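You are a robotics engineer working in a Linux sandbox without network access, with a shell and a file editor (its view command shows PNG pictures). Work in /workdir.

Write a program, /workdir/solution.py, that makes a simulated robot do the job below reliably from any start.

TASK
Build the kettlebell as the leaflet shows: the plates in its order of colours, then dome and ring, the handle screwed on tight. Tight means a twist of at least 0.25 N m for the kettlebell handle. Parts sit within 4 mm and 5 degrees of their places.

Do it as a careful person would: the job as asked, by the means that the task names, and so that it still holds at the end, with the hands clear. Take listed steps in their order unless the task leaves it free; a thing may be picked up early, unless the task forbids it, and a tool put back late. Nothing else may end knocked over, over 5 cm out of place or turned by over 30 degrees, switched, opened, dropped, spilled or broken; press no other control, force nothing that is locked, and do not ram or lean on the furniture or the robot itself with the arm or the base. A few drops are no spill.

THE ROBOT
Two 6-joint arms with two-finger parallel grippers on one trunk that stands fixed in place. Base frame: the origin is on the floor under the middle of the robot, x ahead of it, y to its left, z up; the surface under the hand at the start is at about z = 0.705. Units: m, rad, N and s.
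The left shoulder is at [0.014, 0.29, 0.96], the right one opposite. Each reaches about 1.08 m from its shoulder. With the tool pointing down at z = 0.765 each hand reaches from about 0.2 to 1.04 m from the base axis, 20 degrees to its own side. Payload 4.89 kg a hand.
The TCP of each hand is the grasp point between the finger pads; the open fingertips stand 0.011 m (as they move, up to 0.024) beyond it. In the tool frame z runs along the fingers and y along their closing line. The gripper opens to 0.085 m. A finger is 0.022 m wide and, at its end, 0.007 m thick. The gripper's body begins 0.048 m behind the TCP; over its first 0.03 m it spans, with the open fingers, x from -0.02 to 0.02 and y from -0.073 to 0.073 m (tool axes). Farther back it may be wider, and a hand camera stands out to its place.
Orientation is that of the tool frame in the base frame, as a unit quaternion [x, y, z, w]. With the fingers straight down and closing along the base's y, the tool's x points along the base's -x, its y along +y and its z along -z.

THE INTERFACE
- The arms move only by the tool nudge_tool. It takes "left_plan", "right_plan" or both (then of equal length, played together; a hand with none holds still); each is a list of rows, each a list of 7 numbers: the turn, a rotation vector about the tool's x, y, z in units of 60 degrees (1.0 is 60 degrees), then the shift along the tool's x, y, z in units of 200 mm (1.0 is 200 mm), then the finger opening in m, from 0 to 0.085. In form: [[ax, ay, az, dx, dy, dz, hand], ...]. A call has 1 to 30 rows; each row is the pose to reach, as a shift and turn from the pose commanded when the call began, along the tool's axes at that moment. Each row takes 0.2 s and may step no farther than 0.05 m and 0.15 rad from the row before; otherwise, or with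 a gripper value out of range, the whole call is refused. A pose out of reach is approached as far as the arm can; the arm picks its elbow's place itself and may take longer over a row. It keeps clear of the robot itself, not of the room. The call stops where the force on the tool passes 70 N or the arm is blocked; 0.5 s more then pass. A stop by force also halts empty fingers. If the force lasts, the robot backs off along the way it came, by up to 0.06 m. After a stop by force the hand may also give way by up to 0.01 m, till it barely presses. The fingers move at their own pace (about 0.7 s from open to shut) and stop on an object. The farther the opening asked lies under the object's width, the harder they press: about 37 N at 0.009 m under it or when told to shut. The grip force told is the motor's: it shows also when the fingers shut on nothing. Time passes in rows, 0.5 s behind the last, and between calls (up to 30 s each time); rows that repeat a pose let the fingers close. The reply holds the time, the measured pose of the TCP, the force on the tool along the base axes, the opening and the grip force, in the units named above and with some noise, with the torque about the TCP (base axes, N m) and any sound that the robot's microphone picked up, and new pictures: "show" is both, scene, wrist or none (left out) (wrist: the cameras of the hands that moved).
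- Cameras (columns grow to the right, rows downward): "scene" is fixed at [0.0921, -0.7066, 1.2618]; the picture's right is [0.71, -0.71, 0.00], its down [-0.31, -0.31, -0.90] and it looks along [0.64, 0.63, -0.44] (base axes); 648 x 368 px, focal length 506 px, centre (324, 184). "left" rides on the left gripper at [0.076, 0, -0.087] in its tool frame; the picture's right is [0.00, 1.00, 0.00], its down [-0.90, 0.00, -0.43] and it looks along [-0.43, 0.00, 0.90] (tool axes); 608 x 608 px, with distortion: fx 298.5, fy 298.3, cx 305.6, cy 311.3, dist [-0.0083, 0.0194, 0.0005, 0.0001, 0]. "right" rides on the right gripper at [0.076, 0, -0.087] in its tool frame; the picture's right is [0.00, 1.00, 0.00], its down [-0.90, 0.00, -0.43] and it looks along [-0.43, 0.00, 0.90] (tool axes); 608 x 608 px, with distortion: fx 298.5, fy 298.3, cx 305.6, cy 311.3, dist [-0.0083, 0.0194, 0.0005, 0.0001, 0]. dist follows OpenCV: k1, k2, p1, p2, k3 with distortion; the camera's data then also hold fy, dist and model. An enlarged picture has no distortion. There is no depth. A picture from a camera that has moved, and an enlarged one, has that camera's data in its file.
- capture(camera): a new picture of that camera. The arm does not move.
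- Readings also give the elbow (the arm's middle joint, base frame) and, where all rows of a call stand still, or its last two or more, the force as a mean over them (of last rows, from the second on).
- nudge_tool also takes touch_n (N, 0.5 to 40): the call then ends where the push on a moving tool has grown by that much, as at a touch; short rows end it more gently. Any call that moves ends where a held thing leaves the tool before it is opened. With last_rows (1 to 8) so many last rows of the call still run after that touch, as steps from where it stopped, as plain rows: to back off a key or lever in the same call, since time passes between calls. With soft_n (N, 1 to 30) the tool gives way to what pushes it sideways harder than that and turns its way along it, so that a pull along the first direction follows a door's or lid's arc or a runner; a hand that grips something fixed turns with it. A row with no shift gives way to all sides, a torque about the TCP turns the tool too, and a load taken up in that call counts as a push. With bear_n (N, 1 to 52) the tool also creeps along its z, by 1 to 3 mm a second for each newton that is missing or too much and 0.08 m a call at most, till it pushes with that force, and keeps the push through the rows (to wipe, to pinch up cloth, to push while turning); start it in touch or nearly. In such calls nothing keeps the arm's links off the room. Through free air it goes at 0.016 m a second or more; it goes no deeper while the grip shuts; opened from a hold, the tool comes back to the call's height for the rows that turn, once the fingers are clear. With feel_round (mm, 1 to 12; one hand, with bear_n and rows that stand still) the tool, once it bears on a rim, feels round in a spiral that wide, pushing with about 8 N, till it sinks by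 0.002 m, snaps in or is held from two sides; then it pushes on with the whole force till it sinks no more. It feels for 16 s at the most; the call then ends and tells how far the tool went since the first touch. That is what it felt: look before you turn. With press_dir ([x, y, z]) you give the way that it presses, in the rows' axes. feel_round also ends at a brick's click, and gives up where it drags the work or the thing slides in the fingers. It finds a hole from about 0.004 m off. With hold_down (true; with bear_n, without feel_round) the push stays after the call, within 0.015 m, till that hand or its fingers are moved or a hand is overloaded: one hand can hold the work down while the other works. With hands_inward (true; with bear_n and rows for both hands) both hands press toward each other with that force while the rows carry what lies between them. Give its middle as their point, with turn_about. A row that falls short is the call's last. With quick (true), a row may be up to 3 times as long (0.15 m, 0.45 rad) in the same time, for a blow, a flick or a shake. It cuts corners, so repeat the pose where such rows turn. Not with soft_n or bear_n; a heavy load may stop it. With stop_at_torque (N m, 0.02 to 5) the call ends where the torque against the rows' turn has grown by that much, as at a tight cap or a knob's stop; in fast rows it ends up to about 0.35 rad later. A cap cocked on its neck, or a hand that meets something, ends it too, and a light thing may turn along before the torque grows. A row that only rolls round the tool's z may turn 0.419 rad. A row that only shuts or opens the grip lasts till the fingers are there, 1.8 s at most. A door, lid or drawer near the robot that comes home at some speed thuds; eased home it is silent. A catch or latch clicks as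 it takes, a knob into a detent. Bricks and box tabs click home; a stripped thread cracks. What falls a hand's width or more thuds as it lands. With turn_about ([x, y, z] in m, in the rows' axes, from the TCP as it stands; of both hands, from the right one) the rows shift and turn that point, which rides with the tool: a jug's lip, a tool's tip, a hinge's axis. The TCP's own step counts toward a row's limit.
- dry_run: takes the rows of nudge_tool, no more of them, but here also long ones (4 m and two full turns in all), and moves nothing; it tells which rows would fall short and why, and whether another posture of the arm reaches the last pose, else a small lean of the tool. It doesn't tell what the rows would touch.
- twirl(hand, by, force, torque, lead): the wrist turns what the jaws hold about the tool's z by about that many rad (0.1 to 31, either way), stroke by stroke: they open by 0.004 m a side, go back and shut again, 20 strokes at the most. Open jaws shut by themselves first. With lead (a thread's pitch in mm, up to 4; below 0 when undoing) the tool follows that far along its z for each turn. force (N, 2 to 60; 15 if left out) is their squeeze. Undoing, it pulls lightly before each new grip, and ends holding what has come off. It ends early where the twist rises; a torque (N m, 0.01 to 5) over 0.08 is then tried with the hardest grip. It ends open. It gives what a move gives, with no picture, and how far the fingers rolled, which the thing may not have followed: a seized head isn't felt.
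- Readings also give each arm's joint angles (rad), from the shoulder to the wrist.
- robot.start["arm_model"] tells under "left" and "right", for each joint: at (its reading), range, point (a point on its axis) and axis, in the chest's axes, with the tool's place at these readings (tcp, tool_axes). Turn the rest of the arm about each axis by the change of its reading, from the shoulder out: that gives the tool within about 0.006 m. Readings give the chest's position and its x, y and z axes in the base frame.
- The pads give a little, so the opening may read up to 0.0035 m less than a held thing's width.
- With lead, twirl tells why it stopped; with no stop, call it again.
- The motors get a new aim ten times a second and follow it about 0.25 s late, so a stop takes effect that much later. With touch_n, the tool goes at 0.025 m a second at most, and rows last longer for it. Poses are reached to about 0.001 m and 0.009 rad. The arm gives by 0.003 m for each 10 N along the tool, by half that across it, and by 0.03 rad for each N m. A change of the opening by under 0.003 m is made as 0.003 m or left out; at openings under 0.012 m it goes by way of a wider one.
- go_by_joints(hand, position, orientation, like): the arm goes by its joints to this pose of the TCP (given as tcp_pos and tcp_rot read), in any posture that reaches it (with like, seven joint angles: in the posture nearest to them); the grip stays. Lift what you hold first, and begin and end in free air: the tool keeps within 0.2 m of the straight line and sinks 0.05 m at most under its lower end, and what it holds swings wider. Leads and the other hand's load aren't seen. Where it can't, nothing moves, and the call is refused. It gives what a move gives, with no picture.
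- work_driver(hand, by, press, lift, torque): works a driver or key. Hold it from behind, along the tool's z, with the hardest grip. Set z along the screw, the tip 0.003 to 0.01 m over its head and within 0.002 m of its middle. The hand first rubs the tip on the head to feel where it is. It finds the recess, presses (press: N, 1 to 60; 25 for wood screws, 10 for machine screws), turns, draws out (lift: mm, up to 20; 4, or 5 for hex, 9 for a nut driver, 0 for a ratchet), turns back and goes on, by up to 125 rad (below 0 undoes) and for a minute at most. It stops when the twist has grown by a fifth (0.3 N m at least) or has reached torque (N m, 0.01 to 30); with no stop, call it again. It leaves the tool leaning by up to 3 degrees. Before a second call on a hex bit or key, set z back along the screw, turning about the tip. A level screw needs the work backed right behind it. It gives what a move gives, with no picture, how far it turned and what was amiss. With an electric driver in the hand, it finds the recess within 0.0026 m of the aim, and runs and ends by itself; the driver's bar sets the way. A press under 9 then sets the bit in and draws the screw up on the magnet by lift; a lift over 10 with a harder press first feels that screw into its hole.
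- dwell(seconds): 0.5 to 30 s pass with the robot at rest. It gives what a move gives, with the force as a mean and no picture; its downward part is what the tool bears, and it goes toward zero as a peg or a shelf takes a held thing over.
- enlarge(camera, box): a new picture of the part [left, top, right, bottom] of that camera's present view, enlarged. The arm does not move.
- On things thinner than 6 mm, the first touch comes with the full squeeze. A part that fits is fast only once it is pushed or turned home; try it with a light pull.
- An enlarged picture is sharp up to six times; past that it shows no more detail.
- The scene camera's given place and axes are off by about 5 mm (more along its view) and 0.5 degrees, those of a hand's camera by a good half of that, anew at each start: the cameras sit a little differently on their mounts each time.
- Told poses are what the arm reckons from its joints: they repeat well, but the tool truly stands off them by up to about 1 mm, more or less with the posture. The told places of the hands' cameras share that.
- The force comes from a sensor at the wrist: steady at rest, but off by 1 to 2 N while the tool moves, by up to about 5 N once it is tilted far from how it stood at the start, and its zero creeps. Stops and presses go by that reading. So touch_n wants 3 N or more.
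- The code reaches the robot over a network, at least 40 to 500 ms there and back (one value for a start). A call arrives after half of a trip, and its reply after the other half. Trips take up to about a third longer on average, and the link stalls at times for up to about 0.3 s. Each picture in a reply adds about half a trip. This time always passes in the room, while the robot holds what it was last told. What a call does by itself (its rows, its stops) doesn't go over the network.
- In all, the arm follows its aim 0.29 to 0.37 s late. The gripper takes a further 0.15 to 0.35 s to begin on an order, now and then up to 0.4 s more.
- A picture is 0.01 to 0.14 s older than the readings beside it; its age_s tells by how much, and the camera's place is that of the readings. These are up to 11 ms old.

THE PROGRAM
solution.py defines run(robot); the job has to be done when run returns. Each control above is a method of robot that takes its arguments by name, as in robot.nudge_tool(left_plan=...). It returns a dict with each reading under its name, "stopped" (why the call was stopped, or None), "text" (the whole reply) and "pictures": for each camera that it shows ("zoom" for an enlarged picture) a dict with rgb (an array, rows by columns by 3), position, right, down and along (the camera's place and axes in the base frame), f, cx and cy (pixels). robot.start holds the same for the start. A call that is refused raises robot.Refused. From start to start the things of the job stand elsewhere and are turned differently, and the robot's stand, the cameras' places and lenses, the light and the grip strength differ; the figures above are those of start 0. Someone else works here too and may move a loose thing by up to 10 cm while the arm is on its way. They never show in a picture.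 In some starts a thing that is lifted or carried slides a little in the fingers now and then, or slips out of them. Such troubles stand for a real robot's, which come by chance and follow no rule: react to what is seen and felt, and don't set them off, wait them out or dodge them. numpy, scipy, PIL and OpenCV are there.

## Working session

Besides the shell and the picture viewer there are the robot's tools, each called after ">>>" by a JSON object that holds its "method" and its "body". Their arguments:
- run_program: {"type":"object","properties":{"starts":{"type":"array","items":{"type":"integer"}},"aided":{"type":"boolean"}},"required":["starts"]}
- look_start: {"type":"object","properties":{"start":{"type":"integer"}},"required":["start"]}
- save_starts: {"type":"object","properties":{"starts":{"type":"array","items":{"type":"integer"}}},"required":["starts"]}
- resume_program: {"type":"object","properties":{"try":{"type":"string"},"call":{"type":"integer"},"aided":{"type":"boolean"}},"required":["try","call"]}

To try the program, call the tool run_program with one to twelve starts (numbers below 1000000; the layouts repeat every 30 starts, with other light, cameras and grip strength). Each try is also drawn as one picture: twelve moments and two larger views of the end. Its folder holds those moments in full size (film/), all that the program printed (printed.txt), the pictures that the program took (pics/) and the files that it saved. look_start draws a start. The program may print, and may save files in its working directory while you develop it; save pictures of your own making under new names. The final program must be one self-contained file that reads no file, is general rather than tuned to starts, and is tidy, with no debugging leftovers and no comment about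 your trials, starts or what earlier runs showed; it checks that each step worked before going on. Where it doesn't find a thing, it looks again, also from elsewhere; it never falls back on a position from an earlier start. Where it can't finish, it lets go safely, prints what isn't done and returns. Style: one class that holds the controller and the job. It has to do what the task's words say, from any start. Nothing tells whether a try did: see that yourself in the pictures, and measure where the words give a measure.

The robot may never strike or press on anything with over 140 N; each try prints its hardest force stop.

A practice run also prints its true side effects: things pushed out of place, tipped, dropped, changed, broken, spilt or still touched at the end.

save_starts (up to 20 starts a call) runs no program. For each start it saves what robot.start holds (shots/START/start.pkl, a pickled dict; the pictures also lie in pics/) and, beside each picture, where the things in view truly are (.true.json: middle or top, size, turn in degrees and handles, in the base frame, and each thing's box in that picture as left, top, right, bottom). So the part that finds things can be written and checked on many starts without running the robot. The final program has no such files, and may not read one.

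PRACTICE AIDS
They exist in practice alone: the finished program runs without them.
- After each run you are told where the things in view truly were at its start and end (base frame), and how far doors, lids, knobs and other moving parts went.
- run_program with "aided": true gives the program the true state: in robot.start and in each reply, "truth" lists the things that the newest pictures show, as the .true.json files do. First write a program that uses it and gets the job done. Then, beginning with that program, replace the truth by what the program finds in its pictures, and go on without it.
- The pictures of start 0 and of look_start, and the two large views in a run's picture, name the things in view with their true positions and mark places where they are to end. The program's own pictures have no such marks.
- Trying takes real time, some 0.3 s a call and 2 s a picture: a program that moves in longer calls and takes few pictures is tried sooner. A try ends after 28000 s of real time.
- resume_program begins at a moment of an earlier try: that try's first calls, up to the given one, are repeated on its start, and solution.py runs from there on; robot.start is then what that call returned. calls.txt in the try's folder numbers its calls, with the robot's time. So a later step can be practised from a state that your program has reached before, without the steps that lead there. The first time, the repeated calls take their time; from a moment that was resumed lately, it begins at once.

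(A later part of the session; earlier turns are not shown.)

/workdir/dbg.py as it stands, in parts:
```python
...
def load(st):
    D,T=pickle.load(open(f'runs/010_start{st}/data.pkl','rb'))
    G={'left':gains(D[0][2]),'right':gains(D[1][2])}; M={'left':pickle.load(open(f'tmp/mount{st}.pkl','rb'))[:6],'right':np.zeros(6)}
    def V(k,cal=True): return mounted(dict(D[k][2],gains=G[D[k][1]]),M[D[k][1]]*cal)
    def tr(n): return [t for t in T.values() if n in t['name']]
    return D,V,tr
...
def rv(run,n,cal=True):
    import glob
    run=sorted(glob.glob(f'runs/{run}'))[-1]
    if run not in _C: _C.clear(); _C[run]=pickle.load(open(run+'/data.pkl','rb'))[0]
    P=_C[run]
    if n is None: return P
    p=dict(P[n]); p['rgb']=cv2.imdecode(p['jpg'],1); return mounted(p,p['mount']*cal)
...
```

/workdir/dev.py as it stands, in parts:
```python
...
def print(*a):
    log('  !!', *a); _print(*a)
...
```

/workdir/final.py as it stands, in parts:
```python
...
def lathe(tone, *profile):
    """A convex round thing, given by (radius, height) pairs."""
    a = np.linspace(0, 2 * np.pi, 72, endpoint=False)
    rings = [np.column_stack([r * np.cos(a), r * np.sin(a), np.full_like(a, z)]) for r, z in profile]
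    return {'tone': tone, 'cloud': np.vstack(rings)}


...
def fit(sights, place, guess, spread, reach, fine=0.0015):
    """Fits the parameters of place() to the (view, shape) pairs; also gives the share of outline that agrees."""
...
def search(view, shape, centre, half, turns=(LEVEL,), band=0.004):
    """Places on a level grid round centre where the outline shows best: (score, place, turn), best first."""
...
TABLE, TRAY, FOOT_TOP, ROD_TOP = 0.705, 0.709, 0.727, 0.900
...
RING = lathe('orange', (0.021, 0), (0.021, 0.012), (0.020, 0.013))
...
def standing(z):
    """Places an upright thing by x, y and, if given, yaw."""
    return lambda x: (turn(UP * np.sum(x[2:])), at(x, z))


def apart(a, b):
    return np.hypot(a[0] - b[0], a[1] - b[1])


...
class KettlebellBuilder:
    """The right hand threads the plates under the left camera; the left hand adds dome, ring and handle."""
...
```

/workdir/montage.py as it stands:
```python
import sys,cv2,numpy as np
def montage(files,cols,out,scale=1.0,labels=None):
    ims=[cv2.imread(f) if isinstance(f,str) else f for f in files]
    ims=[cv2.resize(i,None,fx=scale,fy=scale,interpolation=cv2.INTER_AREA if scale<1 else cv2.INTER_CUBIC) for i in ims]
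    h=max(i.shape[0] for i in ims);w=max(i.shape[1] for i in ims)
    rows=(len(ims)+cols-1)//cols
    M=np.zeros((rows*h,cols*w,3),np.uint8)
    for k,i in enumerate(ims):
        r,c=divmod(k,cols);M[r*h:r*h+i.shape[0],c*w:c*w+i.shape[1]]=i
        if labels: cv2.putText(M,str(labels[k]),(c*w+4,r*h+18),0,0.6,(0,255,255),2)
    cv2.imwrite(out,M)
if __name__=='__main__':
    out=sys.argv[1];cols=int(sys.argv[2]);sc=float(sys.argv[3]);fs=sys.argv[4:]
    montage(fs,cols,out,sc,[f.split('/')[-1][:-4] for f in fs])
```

View /workdir/tmp/a.png

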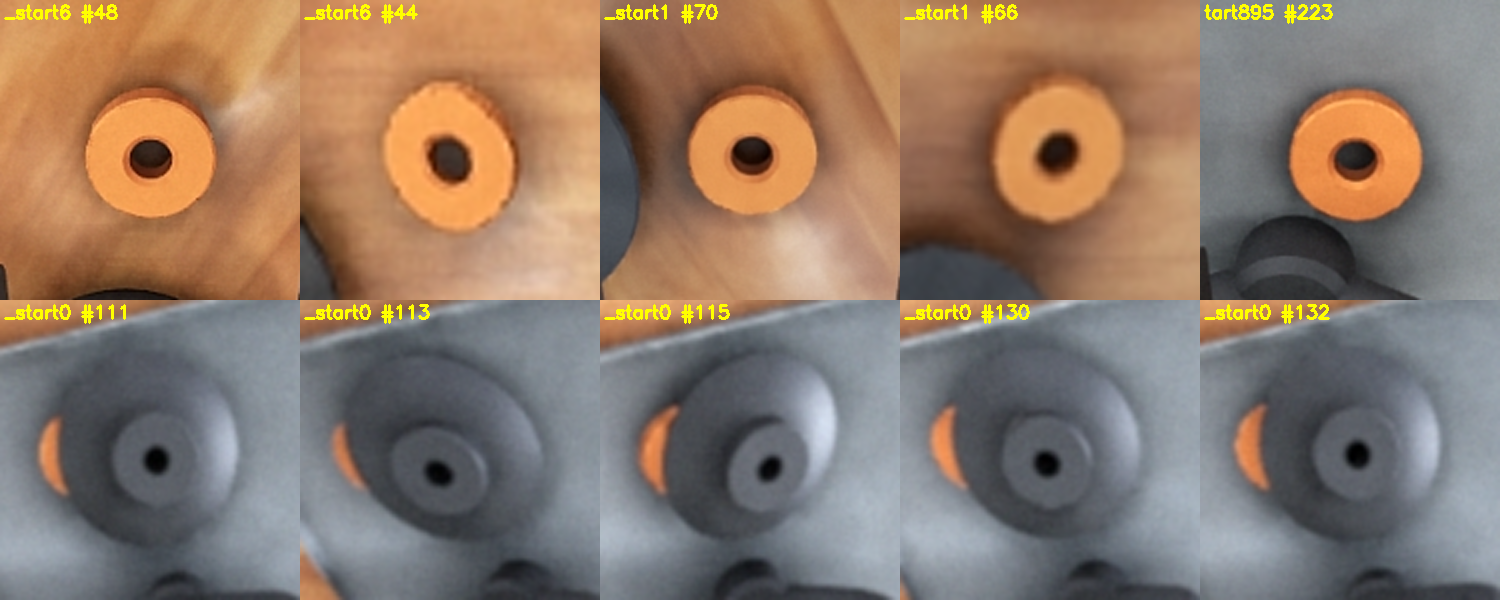

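```bash
cd /workdir && cat > t16.py <<'E'
import glob,re
from dbg import rv
from final import *
import final as F
HOLE=lathe('dark',(0.0068,0.013)); HOLE2=lathe('dark',(0.0068,0.006)); 
cases=[('024_start6',48,(.674,.185)),('024_start1',70,(.712,.147)),('024_start6',32,(.662,.354)),('024_start1',32,(.710,.331))]
for r in sorted(glob.glob('runs/01[67]*'))[:10]:
    run=r.split('/')[1]; P=rv(run,None)
    for k,p in P.items():
        if p['where'].startswith('grip_part<take_part<add_cap') and p['truth']:
            t=[t for t in p['truth'] if t['name']=='lock ring' and apart(t['centre'],p['pose'][0])<.01]
            if t: cases.append((run,k,t[0]['centre'][:2]))
for run,k,x0 in cases:
    v=rv(run,k); o=[]
    for shapes in ([RING],[RING,HOLE],[RING,HOLE2],[HOLE2]):
        x,q,_=fit([(v,s) for s in shapes],standing(TRAY),np.append(x0,0)+[.002,-.002,0],[.01,.01,.1],.008,.002); o.append(f'{((x[:2]-x0)*1000).round(1)} q{q:.2f}')
    print(run,k,*o,sep='  ')
b=KettlebellBuilder.__new__(KettlebellBuilder); b.misses=[]
for run,k in (('024_start1',66),('024_start1',57),('024_start6',44),('024_start6',41),('024_start13',44),('024_start13',72),('024_start26',96)):
    v=rv(run,k); v=dict(v,rgb=v['rgb'][:350]); h=search(v,RING,np.array([.75,.3,TRAY]),(.25,.3))
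    print(run,k,[(round(float(s),2),p[:2].round(3).tolist(),round(fit([(v,RING)],standing(TRAY),p[:2],[.01]*2,.006,.003)[1],2)) for s,p,R in h[:3]])
E
python3 t16.py
```

```text
024_start6  48  [ 1.2 -2.8] q0.38  [-0.8  1.3] q0.63  [ 0.7 -1.3] q0.62  [ 0.6 -1.3] q1.00
024_start1  70  [0.2 0.4] q0.69  [-1.2 -1.3] q0.76  [0.1 0.5] q0.85  [0.1 0.6] q1.00
024_start6  32  [ 0.7 -1.3] q0.74  [ 0.2 -0.9] q0.83  [ 1.5 -1.3] q0.56  [ 0.9 -0.8] q0.87
024_start1  32  [-0.5 -0.1] q0.78  [-1.1  0.3] q0.90  [-0.5 -0.1] q0.52  [-0.6  0.6] q0.90
016_start18  201  [-0.2 -0.2] q1.00  [-0.8 -0. ] q0.99  [-0.2 -0.3] q0.62  [-0.3  0.3] q0.88
016_start25  203  [ 1.5 -0.3] q0.72  [ 0.6 -0.4] q0.96  [ 2.1 -2.1] q0.72  [ 2.1 -2.3] q1.00
017_start0  212  [0.3 1.6] q0.73  [-0.2  1.3] q0.87  [2.2 1.1] q0.72  [2.4 1.1] q1.00
017_start1  192  [-0.5 -0.1] q0.90  [-0.9  0.2] q0.99  [-0.5 -0.2] q0.52  [-0.4  0.4] q0.94
017_start1  207  [-0.2 -0.5] q0.74  [-0.8  0.1] q0.82  [ 1.2 -0.3] q0.70  [ 2. -0.] q0.94
017_start10  198  [-1.1 -0.1] q0.87  [-1.9 -0.2] q0.96  [-1.5 -1. ] q0.60  [ 0.4 -1.6] q0.88
017_start12  198  [-1.9  1.2] q1.00  [-2.3  1.5] q1.00  [-2.   0.8] q0.61  [-0.1  0.1] q1.00
017_start14  200  [-1.3 -0.5] q0.93  [-1.6 -0.5] q0.96  [-1.1  0.5] q0.53  [-0.3  0.4] q0.70
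017_start16  203  [-1.1 -0.2] q0.76  [-1.6  0.4] q0.92  [-0.9 -0.2] q0.55  [1.2 0.8] q1.00
017_start22  211  [-1.3 -1.1] q0.98  [-1.7 -1.2] q0.96  [-1.  -0.8] q0.69  [0.3 0.3] q1.00
017_start4  195  [0.7 0.8] q1.00  [0.2 0.8] q0.92  [1.1 1.4] q0.66  [0.8 1.1] q0.83
024_start1 66 [(0.57, [0.712, 0.148], np.float32(0.62)), (0.38, [0.808, 0.212], np.float32(0.2)), (0.38, [0.824, 0.556], np.float32(0.2))]
024_start1 57 [(0.72, [0.712, 0.148], np.float32(0.65)), (0.4, [0.808, 0.216], np.float32(0.2)), (0.38, [0.764, 0.564], np.float32(0.23))]
024_start6 44 [(0.7, [0.676, 0.184], np.float32(0.6)), (0.59, [0.884, 0.492], np.float32(0.16)), (0.56, [0.884, 0.5], np.float32(0.19))]
024_start6 41 [(0.63, [0.676, 0.184], np.float32(0.61)), (0.59, [0.884, 0.488], np.float32(0.22)), (0.57, [0.876, 0.548], np.float32(0.28))]
024_start13 44 [(0.4, [0.648, 0.08], np.float32(0.51)), (0.39, [0.64, 0.108], np.float32(0.18)), (0.38, [0.916, 0.432], np.float32(0.17))]
024_start13 72 [(0.77, [0.796, 0.3], np.float32(0.33)), (0.75, [0.796, 0.296], np.float32(0.3)), (0.72, [0.808, 0.256], np.float32(0.32))]
024_start26 96 [(1.0, [0.708, 0.084], np.float32(0.97)), (0.63, [0.916, 0.284], np.float32(0.3)), (0.58, [0.916, 0.168], np.float32(0.29))]
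```

```bash
cd /workdir && python3 - <<'E'
import pickle
S=pickle.load(open('shots/512/start.pkl','rb'))
m=S['arm_model']['left']
for j in (m['joints'] if isinstance(m,dict) and 'joints' in m else m): print(j)
E
grep -h 'travel<grip_part<take_part<add_handle' runs/01[6-9]*/log.txt | awk '{print $NF}' | sort -n | sed -n '1p;$p'; grep -h 'twist<run_down' runs/019_start20/log.txt | cut -c1-170 | head -4
```

```text
at
range
point
axis
slides
tcp
tool_axes
-2.035
-1.143
#232 [514] l twist<run_down<screw_handle p [0.784  0.0182 0.992 ] F [ 8.  -1.8 -0.4] M [0.02 0.24 0.03] op 0.0235 q6 -1.979 
#237 [533] l twist<run_down<screw_handle p [0.7848 0.0182 0.9877] F [ 5.7 -1.9  5.1] M [0.02 0.27 0.05] op 0.0235 q6 -2.548 
#242 [552] l twist<run_down<screw_handle p [0.7853 0.0184 0.9884] F [0.4 0.2 5.9] M [-0.02  0.17  0.05] op 0.0235 q6 -2.553 
#247 [570] l twist<run_down<screw_handle p [0.7848 0.0182 0.9885] F [4.  1.2 5.1] M [-0.05  0.15  0.05] op 0.0235 q6 -2.553 
```

```bash
cd /workdir && ls && cat mk.sh && wc -l core.py job.py dev.py && cat core.py
```

```text
base.py
core.py
core_v2.py
dbg.py
dev.py
e1.py
e2.py
exp_drop.py
expo.py
expo2.py
final.py
job.py
job_v1.py
job_v2.py
job_v3.py
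lint.py
mk.sh
montage.py
pics
pics.py
rack.py
reg.py
runs
shots
show.py
slips.py
solution.py
start0
t1.py
t10.py
t11.py
t12.py
t13.py
t14.py
t15.py
t16.py
t2.py
t3.py
t4.py
t5.py
t6.py
t6b.py
t7.py
t8.py
t9.py
tmp
vis.py
#!/bin/bash
cd /workdir; cat core.py job.py > final.py; if [ "$1" = clean ]; then cp final.py solution.py; else cat final.py dev.py > solution.py; fi; python3 -c "import solution"
  223 core.py
  767 job.py
   68 dev.py
 1058 total
"""Builds the kettlebell: plates in the leaflet's order, then dome, ring and the handle, screwed tight."""
from types import SimpleNamespace as Record

import cv2
import numpy as np
from scipy.ndimage import gaussian_filter1d, map_coordinates
from scipy.optimize import least_squares
from scipy.spatial.transform import Rotation

UP = np.array([0.0, 0.0, 1.0])
LEVEL = np.eye(3)


# ---------------------------------------------------------------- geometry

def unit(v):
    v = np.asarray(v, float)
    return v / (np.linalg.norm(v, axis=-1, keepdims=True) + 1e-12)


def turn(vector):
    return Rotation.from_rotvec(vector).as_matrix()


def heading(yaw):
    return np.array([np.cos(yaw), np.sin(yaw), 0.0])


def frame(z, x):
    z = unit(z)
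    x = unit(np.asarray(x, float) - z * np.dot(x, z))
    return np.column_stack([x, np.cross(z, x), z])


def at(point, z):
    return np.array([point[0], point[1], z])


def lathe(tone, *profile):
    """A convex round thing, given by (radius, height) pairs."""
    a = np.linspace(0, 2 * np.pi, 72, endpoint=False)
    rings = [np.column_stack([r * np.cos(a), r * np.sin(a), np.full_like(a, z)]) for r, z in profile]
    return {'tone': tone, 'cloud': np.vstack(rings)}


def bent_tube(tone, radius, *half):
    """A tube in the x-z plane, given by the (x, z) corners of one half."""
    corners = np.array(list(half) + [(-x, z) for x, z in half[::-1]])
    run = np.append(0, np.cumsum(np.linalg.norm(np.diff(corners, axis=0), axis=1)))
    steps = np.linspace(0, run[-1], 200)
    x, z = (np.interp(steps, run, c) for c in corners.T)
    return {'tone': tone, 'spine': np.column_stack([x, 0 * x, z]), 'radius': radius}


# ---------------------------------------------------------------- vision

HUES = {'yellow': (51, 13), 'green': (126, 40), 'blue': (-146, 30), 'red': (3, 13), 'orange': (31, 22)}


def mounted(picture, mount):
    """The picture with its camera's place corrected by the mount's shift and turn."""
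    axes = np.column_stack([picture['right'], picture['down'], picture['along']])
    return dict(picture, eye=picture['position'] + axes @ mount[:3], axes=axes @ turn(mount[3:]))


def project(view, points):
    c = (points - view['eye']) @ view['axes']
    z = np.maximum(c[..., 2], 0.01)
    x, y = c[..., 0] / z, c[..., 1] / z
    if 'dist' in view:
        k1, k2, p1, p2, k3 = view['dist']
        r = x * x + y * y
        g = 1 + r * (k1 + r * (k2 + r * k3))
        x, y = x * g + 2 * p1 * x * y + p2 * (r + 2 * x * x), y * g + p1 * (r + 2 * y * y) + 2 * p2 * x * y
    return np.stack([view['f'] * x + view['cx'], view.get('fy', view['f']) * y + view['cy']], -1)


def scale(view, point):
    """Pixels per metre at that point."""
    return view['f'] / max((point - view['eye']) @ view['axes'][:, 2], 0.01)


def chroma(r, g, b):
    """Colourfulness and hue, as the length and the angle of a complex number."""
    return r - (g + b) / 2 + 0.866j * (g - b)


def field(view, tone):
    """An image that is high where the picture has that tone."""
    if tone not in view:
        raw = cv2.GaussianBlur(view['rgb'].astype(np.float32), (0, 0), 0.7)
        image = raw * view['gains']
        r, g, b = np.moveaxis(image, 2, 0)
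        if tone == 'dark':
            value = -np.log(image.max(2) + 8)
        elif tone == 'pale':
            value = np.log(image.min(2) + 8)
        elif tone == 'paper':
            value = np.log(image.min(2) + 8) - 2 * abs(chroma(r, g, b)) / (image.max(2) + 8)
        else:
            hue, width = np.radians(HUES[tone])
            # An overexposed red may be brighter than it reads: it is raised as far as the hue asks.
            overexposed = np.clip((raw[..., 0] - 240) / 10, 0, 1)
            r = np.clip((g + b) / 2 + 0.866 * (g - b) / np.tan(hue), r, r * (1 + 0.4 * overexposed))
            colour = chroma(r, g, b) * np.exp(-1j * hue) / (np.maximum(r, image.max(2)) + 8)
            value = np.minimum(abs(colour) / 0.4, 1.2) * np.exp(-(np.angle(colour) / width) ** 2)
        view[tone] = value.astype(np.float32)
    return view[tone]


def colour_of(rgb, names):
    """Which of the named hues the most vivid of these white-balanced pixels have; None if they are grey."""
    colours = chroma(*rgb) / (rgb.max(0) + 0.1)
    vivid = colours[np.argsort(-abs(colours))[:40]].mean()
    name = min(names, key=lambda n: abs(np.angle(vivid * np.exp(-1j * np.radians(HUES[n][0])))))
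    return name if abs(vivid) > 0.17 else None


def sample(image, uv):
    return map_coordinates(image, [uv[..., 1], uv[..., 0]], order=1, cval=np.nan)


def hull_outline(view, cloud, R, t, count):
    uv = project(view, cloud @ R.T + t)
    hull = cv2.convexHull(uv.astype(np.float32), returnPoints=False)[:, 0]
    hull = np.append(hull, hull[0])
    side = np.diff(uv[hull], axis=0)
    length = np.linalg.norm(side, axis=1) + 1e-9
    run = np.append(0, np.cumsum(length))
    steps = (np.arange(count) + 0.5) / count * run[-1]
    k = np.searchsorted(run, steps) - 1
    part = ((steps - run[k]) / length[k])[:, None]
    normals = unit(side[k][:, ::-1] * [1, -1])
    outward = np.sign(np.sum(normals * (uv[hull[k]] - uv.mean(0))))
    return cloud[hull[k]] * (1 - part) + cloud[hull[k + 1]] * part, normals * outward


def tube_outline(view, spine, radius, R, t, count):
    rays = spine - (view['eye'] - t) @ R
    axes = frame(rays.mean(0), [0.8, 0.1, 0.6])
    c = rays @ axes
    px = 1500 * c[:, 2].mean() / c[:, 2]
    spots = c[:, :2] * px[:, None] + 200
    mask = np.zeros((400, 400), np.uint8)
    for spot, size in zip(np.round(16 * spots).astype(int).tolist(), 16 * radius * px):
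        cv2.circle(mask, spot, int(size), 1, -1, shift=4)
    border = np.vstack(cv2.findContours(mask, cv2.RETR_LIST, cv2.CHAIN_APPROX_NONE)[0])[:, 0]
    border = border[np.linspace(0, len(border) - 1, count).astype(int)]
    k = np.argmin(np.linalg.norm(border[:, None] - spots, axis=2) - radius * px, axis=1)
    out, ray = (border - spots[k]) @ axes[:, :2].T, unit(rays[k])
    points = spine[k] + radius * unit(out - ray * np.sum(out * ray, 1, keepdims=True))
    return points, unit(project(view, points @ R.T + t) - project(view, spine[k] @ R.T + t))


def outline(view, shape, R, t, count):
    """Points on the silhouette (in the thing's frame) and their outward normals in the picture."""
    if 'spine' in shape:
        return tube_outline(view, shape['spine'], shape['radius'], R, t, 2 * count)
    return hull_outline(view, shape['cloud'], R, t, count)


def edges(view, shape, R, t, reach):
    """The picture's edges within reach of where the thing's outline is expected."""
    points, normals = outline(view, shape, R, t, 90)
    uv = project(view, points @ R.T + t)
    px = scale(view, R @ points.mean(0) + t)
    span, blur = max(reach * px, 2.5), 2 * max(1.0, 0.0002 * px)
    steps = np.arange(-span - 4, span + 4, 0.5)
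    profile = sample(field(view, shape['tone']), uv[:, None] + normals[:, None] * steps[:, None])
    seen = np.isfinite(profile).all(1)
    drop = -2.5 * blur * gaussian_filter1d(np.nan_to_num(profile), blur, axis=1, order=1, mode='nearest')
    k = np.argmax(np.where(abs(steps) <= span, drop * (1 - 0.4 * (steps / span) ** 2), -9), axis=1)
    a, b, c = (drop[np.arange(len(k)), k + i] for i in (-1, 0, 1))
    shift = steps[k] + 0.5 * np.clip(0.5 * (a - c) / np.minimum(a - 2 * b + c, -1e-6), -1, 1)
    return {'view': view, 'points': points, 'normals': normals, 'uv': uv + normals * shift[:, None], 'px': px,
            'weight': np.clip(b / 0.2, 0, 1) * seen * (b > 0.04)}


def misfit(found, R, t, view=None):
    uv = project(view or found['view'], found['points'] @ R.T + t)
    return np.sum((uv - found['uv']) * found['normals'], 1) / found['px']


def softened(found, errors):
    weight = np.concatenate([f['weight'] for f in found])
    return np.sqrt(weight * np.log1p(errors ** 2)) * np.sign(errors)


def fit(sights, place, guess, spread, reach, fine=0.0015):
    """Fits the parameters of place() to the (view, shape) pairs; also gives the share of outline that agrees."""
    guess, spread = np.array(guess, float), np.array(spread, float)
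    x = guess
    for span in np.geomspace(reach, fine, 4):
        found = [edges(view, shape, *place(x), span) for view, shape in sights]

        def cost(y):
            errors = np.concatenate([misfit(f, *place(y)) for f in found]) * 5 / span
            return np.append(softened(found, errors), (y - guess) / spread)

        x = least_squares(cost, x, x_scale=spread, max_nfev=25).x
    agrees = [(abs(misfit(f, *place(x))) < max(fine / 2, 0.8 / f['px'])) * f['weight'] for f in found]
    return x, np.concatenate(agrees).mean(), found


def search(view, shape, centre, half, turns=(LEVEL,), band=0.004):
    """Places on a level grid round centre where the outline shows best: (score, place, turn), best first."""
    tile = min(25 * band, 2 * half[0], 2 * half[1])
    steps = np.arange(-tile / 2, tile / 2, band)
    grid = np.array([(a, b, 0) for a in steps for b in steps])
    image, hits = field(view, shape['tone']), []
    for x in np.arange(tile / 2 - half[0], half[0], tile):
        for y in np.arange(tile / 2 - half[1], half[1], tile):
            t = centre + np.array([x, y, 0])
            if unit(t - view['eye']) @ view['axes'][:, 2] < 0.5:
                continue
            for R in turns:
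                points, normals = outline(view, shape, R, t, 32)
                uv = project(view, points @ R.T + t + grid[:, None])
                gap = normals * band * scale(view, t)
                contrast = np.clip(sample(image, uv - gap) - sample(image, uv + gap), -0.1, 0.35)
                score = np.nan_to_num(contrast).mean(1) / 0.35
                hits.append((score.max(), t + grid[score.argmax()], R))
    return sorted(hits, key=lambda hit: -hit[0])
```

```bash
cd /workdir && sed -n 1,330p job.py
```

```text
# ---------------------------------------------------------------- the kit

TABLE, TRAY, FOOT_TOP, ROD_TOP = 0.705, 0.709, 0.727, 0.900
THICK, ROD_WIDTH = 0.016, 0.012
RADII = {'yellow': 0.0555, 'green': 0.0635, 'blue': 0.0695, 'red': 0.0725}
PLATES = {c: lathe(c, (r - 0.0015, -0.008), (r, -0.0065), (r, 0.0065), (r - 0.0015, 0.008)) for c, r in RADII.items()}
FOOT = lathe('dark', (0.044, 0), (0.052, 0.0205), (0.0505, 0.022))
TIP = lathe('pale', (0.006, 0.190), (0.00375, 0.195))
DOME = lathe('dark', (0.0475, 0), (0.0475, 0.003), (0.022, 0.030))
DOME_RIM, DOME_HOLE = lathe('dark', (0.0475, 0), (0.0475, 0.003)), lathe('dark', (0.0068, 0.030))
RING = lathe('orange', (0.021, 0), (0.021, 0.012), (0.020, 0.013))
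HANDLE = bent_tube('dark', 0.0115, (0.018, 0.024), (0.0545, 0.0468), (0.060, 0.058), (0.0605, 0.078),
                   (0.0555, 0.0912), (0.048, 0.098), (0.039, 0.101))
NECK = lathe('dark', (0.021, 0), (0.021, 0.026))
SHEET = (0.42, 0.306)
LEAFLET = {'tone': 'paper', 'cloud': np.array([(0, y * SHEET[0], z * SHEET[1]) for y in (-0.5, 0.5) for z in (0, 1)])}

# What the left hand takes from above. held: its outlines in the hand; width: where it is gripped;
# rise: the TCP over its underside; play: the lean at which it still goes on the rod.
PARTS = {
    'dome': Record(shape=DOME, held=[DOME_RIM, DOME_HOLE], height=0.030, width=0.044, opening=0.070, rise=0.035,
                   play=0.06),
    'ring': Record(shape=RING, held=[RING], height=0.013, width=0.042, opening=0.062, rise=0.024, play=0.1),
    'handle': Record(shape=HANDLE, held=[HANDLE, NECK], height=0.116, width=0.024, opening=0.060, rise=0.104,
                     play=0.05)}

# The arms' room for these grips, and the twist (N m) that the handle is tightened to.
LEFT_BASE, LEFT_REACH, RIGHT_NEAREST = np.array([0.06, 0.42]), 0.84, 0.49
TIGHT = 0.5

FLAT = frame([1, 0, 0], [0, 1, 0])
STILL = (np.zeros(3), np.zeros(3))


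def downward(yaw):
    """Fingers down, with the camera on the side opposite to the yaw."""
    return frame(-UP, -heading(yaw))


def yaw_of(R):
    """The yaw of the left hand pointing down, counted within the range of its wrist."""
    return (np.arctan2(-R[0, 1], R[1, 1]) + 3.6) % (2 * np.pi) - 3.6


def forward(yaw, pitch=0.17):
    """Fingers ahead and a little down, with the camera on top."""
    return frame(heading(yaw) * np.cos(pitch) - UP * np.sin(pitch), UP)


def on_edge(yaw):
    return frame(heading(yaw + np.pi / 2), UP)


def propped(yaw, lean=0.52):
    return turn(UP * yaw) @ turn([0, lean, 0])


def standing(z):
    """Places an upright thing by x, y and, if given, yaw."""
    return lambda x: (turn(UP * np.sum(x[2:])), at(x, z))


def apart(a, b):
    return np.hypot(a[0] - b[0], a[1] - b[1])


def offset(plate, point):
    """How far the point lies from a plate on edge: along the plate and across it."""
    return abs((point - plate.centre) @ turn(UP * plate.yaw))[:2]


def within_reach(place, z):
    """That place at height z, drawn in as far as the left arm needs up there."""
    return at(place, z) + unit(at(LEFT_BASE - place[:2], 0)) * max(apart(place, LEFT_BASE) - LEFT_REACH, 0)


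def check(condition, fault):
    if not condition:
        raise RuntimeError(fault)


class KettlebellBuilder:
    """The right hand threads the plates under the left camera; the left hand adds dome, ring and handle."""

    def __init__(self, robot):
        self.robot = robot
        self.faults = (RuntimeError, ValueError, IndexError, robot.Refused)
        self.state = dict(robot.start)
        self.opening, self.mount, self.rig, self.gains = {}, {}, {}, {}
        for hand in ('left', 'right'):
            picture = robot.start['pictures'][hand]
            p, R = self.pose(hand)
            view = mounted(picture, np.zeros(6))
            gripper_grey = np.median(picture['rgb'][580:600, 270:340].reshape(-1, 3), 0) + 4
            self.gains[hand] = (gripper_grey.mean() / gripper_grey).astype(np.float32)
            self.rig[hand] = dict(view, eye=(view['eye'] - p) @ R, axes=R.T @ view['axes'])
            self.opening[hand], self.mount[hand] = 0.085, np.zeros(6)
        self.order = []                         # the plates' colours, from the foot up
        self.rod = None                         # where the rod stands
        self.top = (FOOT, TABLE)                # the uppermost thing on it, and at what height
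        self.height = FOOT_TOP                  # where the next part comes to rest
        self.rack = []                          # the plates still on edge
        self.places = dict.fromkeys(PARTS)      # x, y and yaw of the parts still to go on
        self.misses = []                        # (shape, place) of sightings that a closer look refuted
        self.taken_at = {}                      # each hand's pose at its last pick
        self.depth = 0.055                      # from the right TCP to the held plate's middle
        self.torque = 0.0                       # the twist that the handle has taken

    # ------------------------------------------------------------ moving

    def pose(self, hand):
        return np.array(self.state[hand + '_tcp_pos']), Rotation.from_quat(self.state[hand + '_tcp_rot']).as_matrix()

    def shifted(self, hand, by):
        p, R = self.pose(hand)
        return p + by, R

    def lifted(self, hand, z):
        p, R = self.pose(hand)
        return at(p, max(p[2], z)), R

    def play(self, hand, rows, **options):
        """Plays (turn, shift) rows given in the tool's axes; gives the reason if they were stopped."""
        plan = [[*map(float, np.append(w * 3 / np.pi, d / 0.2)), self.opening[hand]] for w, d in rows]
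        self.state.update(self.robot.nudge_tool(**{hand + '_plan': plan}, show='none', **options))
        return self.state['stopped']

    def move(self, hand, *way, step=0.04, **options):
        """Follows straight lines through the (position, rotation) poses; gives the reason if stopped."""
        p, R = origin, axes = self.pose(hand)
        poses = []
        for q, Q in way:
            w = Rotation.from_matrix(R.T @ Q).as_rotvec()
            n = int(max(np.linalg.norm(q - p) / step, np.linalg.norm(w) / 0.13)) + 1
            poses += [(p + (q - p) * k / n, R @ turn(w * k / n)) for k in range(1, n + 1)]
            p, R = q, Q
        poses.append(poses[-1])
        for k in range(0, len(poses), 30):
            rows = [(Rotation.from_matrix(axes.T @ Q).as_rotvec(), (q - origin) @ axes) for q, Q in poses[k:k + 30]]
            if self.play(hand, rows, **options):
                break
            origin, axes = poses[k:k + 30][-1]
        return self.state['stopped']

    def go(self, hand, *way, **options):
        """A move that has to arrive."""
        check(not self.move(hand, *way, **options), f'the {hand} hand was stopped on its way')
        check(np.linalg.norm(self.pose(hand)[0] - way[-1][0]) < 0.012, f'the {hand} hand fell short')

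    def ease(self, hand, *way, touch=12):
        """A slow move among things, which ends at a touch."""
        self.go(hand, *way, step=0.02, touch_n=touch)

    def travel(self, hand, pose, z):
        """Rises to z, crosses over there and comes to the pose."""
        p, R = first = self.lifted(hand, z)
        way = [first, (at(pose[0], max(pose[0][2], z)), pose[1]), pose]
        yaws = yaw_of(R), yaw_of(pose[1])
        if hand == 'left' and abs(yaws[0] - yaws[1]) > 2.5:
            way.insert(1, ((p + way[1][0]) / 2, downward(np.mean(yaws))))
        self.go(hand, *way)

    def park_right(self):
        self.travel('right', (np.array([0.5, -0.3, 1.0]), forward(0)), 0.95)

    def set_fingers(self, hand, opening):
        self.opening[hand] = opening
        self.play(hand, [STILL] * 2)

    def holds(self, hand, width):
        return self.opening[hand] == 0 and abs(self.state[hand + '_opening'] - width) < 0.005

    def carries(self, hand):
        """Whether the fingers are shut on a part, and not on the rod or on nothing."""
        return self.opening[hand] == 0 and self.state[hand + '_opening'] > ROD_WIDTH + 0.0015

    def grasp(self, hand, width, name):
        self.set_fingers(hand, 0.0)
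        if not self.holds(hand, width):
            self.play(hand, [STILL] * 4)
        if not self.holds(hand, width):
            self.set_fingers(hand, self.state[hand + '_opening'] + 0.012)
            raise RuntimeError(f'the fingers did not get the {name}')

    def back_off(self):
        """Brings both hands up into free air, with whatever part they still carry."""
        for hand, z in (('left', 1.03), ('right', 0.95)):
            if self.opening[hand] == 0 and not self.carries(hand):
                self.set_fingers(hand, 0.025)
            p, R = self.pose(hand)
            if hand == 'right' and not self.carries(hand) and p[2] < 0.93:
                back = np.clip(p[0] - RIGHT_NEAREST, 0, 0.07)
                self.move(hand, (p - back * unit(at(R[:, 2], 0)), R), step=0.01)
            if p[2] < z:
                self.move(hand, self.lifted(hand, z), step=0.015)

    # ------------------------------------------------------------ looking

    def aimed(self, hand, eye, target, side, off=0.26):
        """The pose with the camera at eye, on that side of the tool, and the target off the tool's axis by off."""
        R = frame(np.subtract(target, eye), side) @ turn([0, off, 0])
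        return eye - R @ self.rig[hand]['eye'], R

    def look(self, hand, point=None, radius=None):
        """A picture from that hand, enlarged to the given ball if there is one."""
        if point is None:
            picture = self.robot.capture(camera=hand)['pictures'][hand]
        else:
            p, R = self.pose(hand)
            rig = self.rig[hand]
            view = dict(rig, eye=p + R @ rig['eye'], axes=R @ rig['axes'])
            size = min(rig['rgb'].shape[:2])
            half = int(np.clip(radius * scale(view, point), size / 12, size / 2))
            u, v = np.clip(project(view, point), half, size - half).astype(int).tolist()
            picture = self.robot.enlarge(camera=hand, box=[u - half, v - half, u + half, v + half])['pictures']['zoom']
        return mounted(dict(picture, gains=self.gains[hand]), self.mount[hand])

    def survey(self, hand, x, y):
        """A wide view of the table from over that spot, with the fingers cut off."""
        side = [-1, 0, 0] if hand == 'left' else UP
        self.travel(hand, self.aimed(hand, np.array([x, y, 1.22]), [0.76, y, TABLE], side, 0.1), 0.96)
        view = self.look(hand)
        return dict(view, rgb=view['rgb'][:350])

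    def spot(self, view, shape, centre, shun=None):
        """The best match (x, y, yaw) for an upright thing round centre, or None."""
        turns = [turn(UP * a) for a in np.radians(np.arange(0, 180, 10) if shape is HANDLE else [0])]
        best, match = 1.12, None
        for score, place, R in search(view, shape, centre, (0.25, 0.3), turns)[:6]:
            found, quality, _ = fit([(view, shape)], standing(centre[2]), [*place[:2], np.arctan2(R[1, 0], R[0, 0])],
                                    [0.01, 0.01, 0.1], 0.006, 0.003)
            merit = score + quality - 0.3 * sum(s is shape and apart(x, found) < 0.02 for s, x in self.misses)
            if merit > best and (shun is None or apart(found, shun) > 0.08):
                best, match = merit, found
        return match

    def confirm(self, there, shape, place, name):
        """The check by a closer look; a place that fails it counts for less in later searches."""
        if not there:
            self.misses.append((shape, place))
        check(there, f'the {name} is not where it was seen')

    def find_stack(self, hand='left'):
        """Searches the table for the foot, or for what lies uppermost on it, and gives that thing's place."""
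        shape, z = self.top
        for x, y in ((0.58, 0.1), (0.52, 0.0), (0.62, 0.2)):
            place = self.spot(self.survey(hand, x, y if hand == 'left' else -y), shape, np.array([0.75, 0.05, z]))
            if place is not None:
                self.rod = at(place, 0)
                return place
        raise RuntimeError('the foot was not found')

    def top_seen(self, view, reach=0.008):
        """The place of the stack's top near where it is expected, and how well its outline shows."""
        shape, z = self.top
        place, quality, _ = fit([(view, shape)], standing(z), self.rod[:2], [0.01] * 2, reach, 0.003)
        return at(place, 0), quality

    def tip_seen(self, view):
        """The place of the rod's tip near where it is expected, or None."""
        start = search(view, TIP, at(self.rod, TABLE), (0.004, 0.004), band=0.0008)[0][1]
        place, quality, _ = fit([(view, TIP)], standing(TABLE), start[:2], [0.002] * 2, 0.0012, 0.0008)
        return at(place, 0) if quality > 0.3 else None

    def over_rod(self, yaw=np.pi / 2, off=0.17, z=1.13):
        return self.aimed('left', at(self.rod, z), self.rod, -heading(yaw), off)

    def beside_rod(self):
        return self.aimed('right', at(self.rod, 1.08) - 0.26 * heading(0.2), at(self.rod, 0.95), UP)

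    def view_rod(self, hand, z, radius):
        """A close view of the rod at that height: from above with the left hand, from the side with the right."""
        pose = self.over_rod() if hand == 'left' else self.beside_rod()
        if np.linalg.norm(self.pose(hand)[0] - pose[0]) > 0.003:
            self.travel(hand, pose, 0.96)
        return self.look(hand, at(self.rod, z), radius)

    def watch_rod(self, hand='left'):
        """Measures where the rod stands, also if it has been moved."""
        for _ in range(4):
            view = self.view_rod(hand, self.top[1], 0.085)
            place, quality = self.top_seen(view)
            if quality < 0.4:
                self.find_stack(hand)
            elif apart(place, self.rod) > (0.003 if hand == 'left' else 0.005):
                self.rod = place
            else:
                tip = self.tip_seen(view) if hand == 'left' else None
                if tip is not None and apart(tip, place) < 0.002:
                    self.rod = tip
                return
        raise RuntimeError('the rod could not be made out')

    def plates_seen(self, view):
        """The plates on edge that the view seems to show, without second sightings of the same."""
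        turns, hits, plates = [on_edge(a) for a in np.radians(np.arange(-40, 41, 10))], [], []
        for colour, shape in PLATES.items():
            z, tried = TRAY + RADII[colour], []
            for score, place, R in search(view, shape, np.array([0.75, -0.25, z]), (0.25, 0.3), turns):
                if score > 0.4 and all(apart(place, other) > 0.05 for other in tried):
                    tried.append(place)
                    found, quality, _ = fit([(view, shape)], lambda x: (on_edge(x[2]), at(x, z)),
                                            [*place[:2], np.arctan2(-R[0, 2], R[1, 2])], [0.01, 0.01, 0.1],
                                            0.006, 0.002)
                    if quality > 0.25:
                        hits.append(Record(colour=colour, centre=at(found, z), yaw=found[2], merit=score + quality))
        for hit in sorted(hits, key=lambda p: -p.merit):
            if not any(all(offset(p, hit.centre) < [0.11, 0.022]) for p in plates):
                plates.append(hit)
        return plates

    def survey_rack(self, x=0.58, y=-0.27):
        """Lists the plates that stand on edge: the best row of them, set in line, and clear ones outside it."""
        seen = self.plates_seen(self.survey('right', x, y))
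        rows = [[p for p in seen if all(offset(first, p.centre) < [0.03, 0.26]) and abs(p.yaw - first.yaw) < 0.15]
                for first in seen]
        row = max(rows, key=lambda plates: sum(p.merit for p in plates), default=[])
        self.rack = [p for p in seen if p.merit > 1.4 or any(p is member for member in row)]
        if row:
            yaw = np.median([p.yaw for p in row])
            line = np.median([p.centre @ heading(yaw) for p in row])
            for plate in row:
                plate.yaw, plate.centre = yaw, plate.centre + heading(yaw) * (line - plate.centre @ heading(yaw))

    def survey_parts(self, wanted=None):
        """Finds the dome, the ring and the handle, as far as they are not yet on the rod."""
        for x, y in ((0.58, 0.3), (0.66, 0.2), (0.54, 0.42), (0.56, 0.05)):
            view = self.survey('left', x, y)
```

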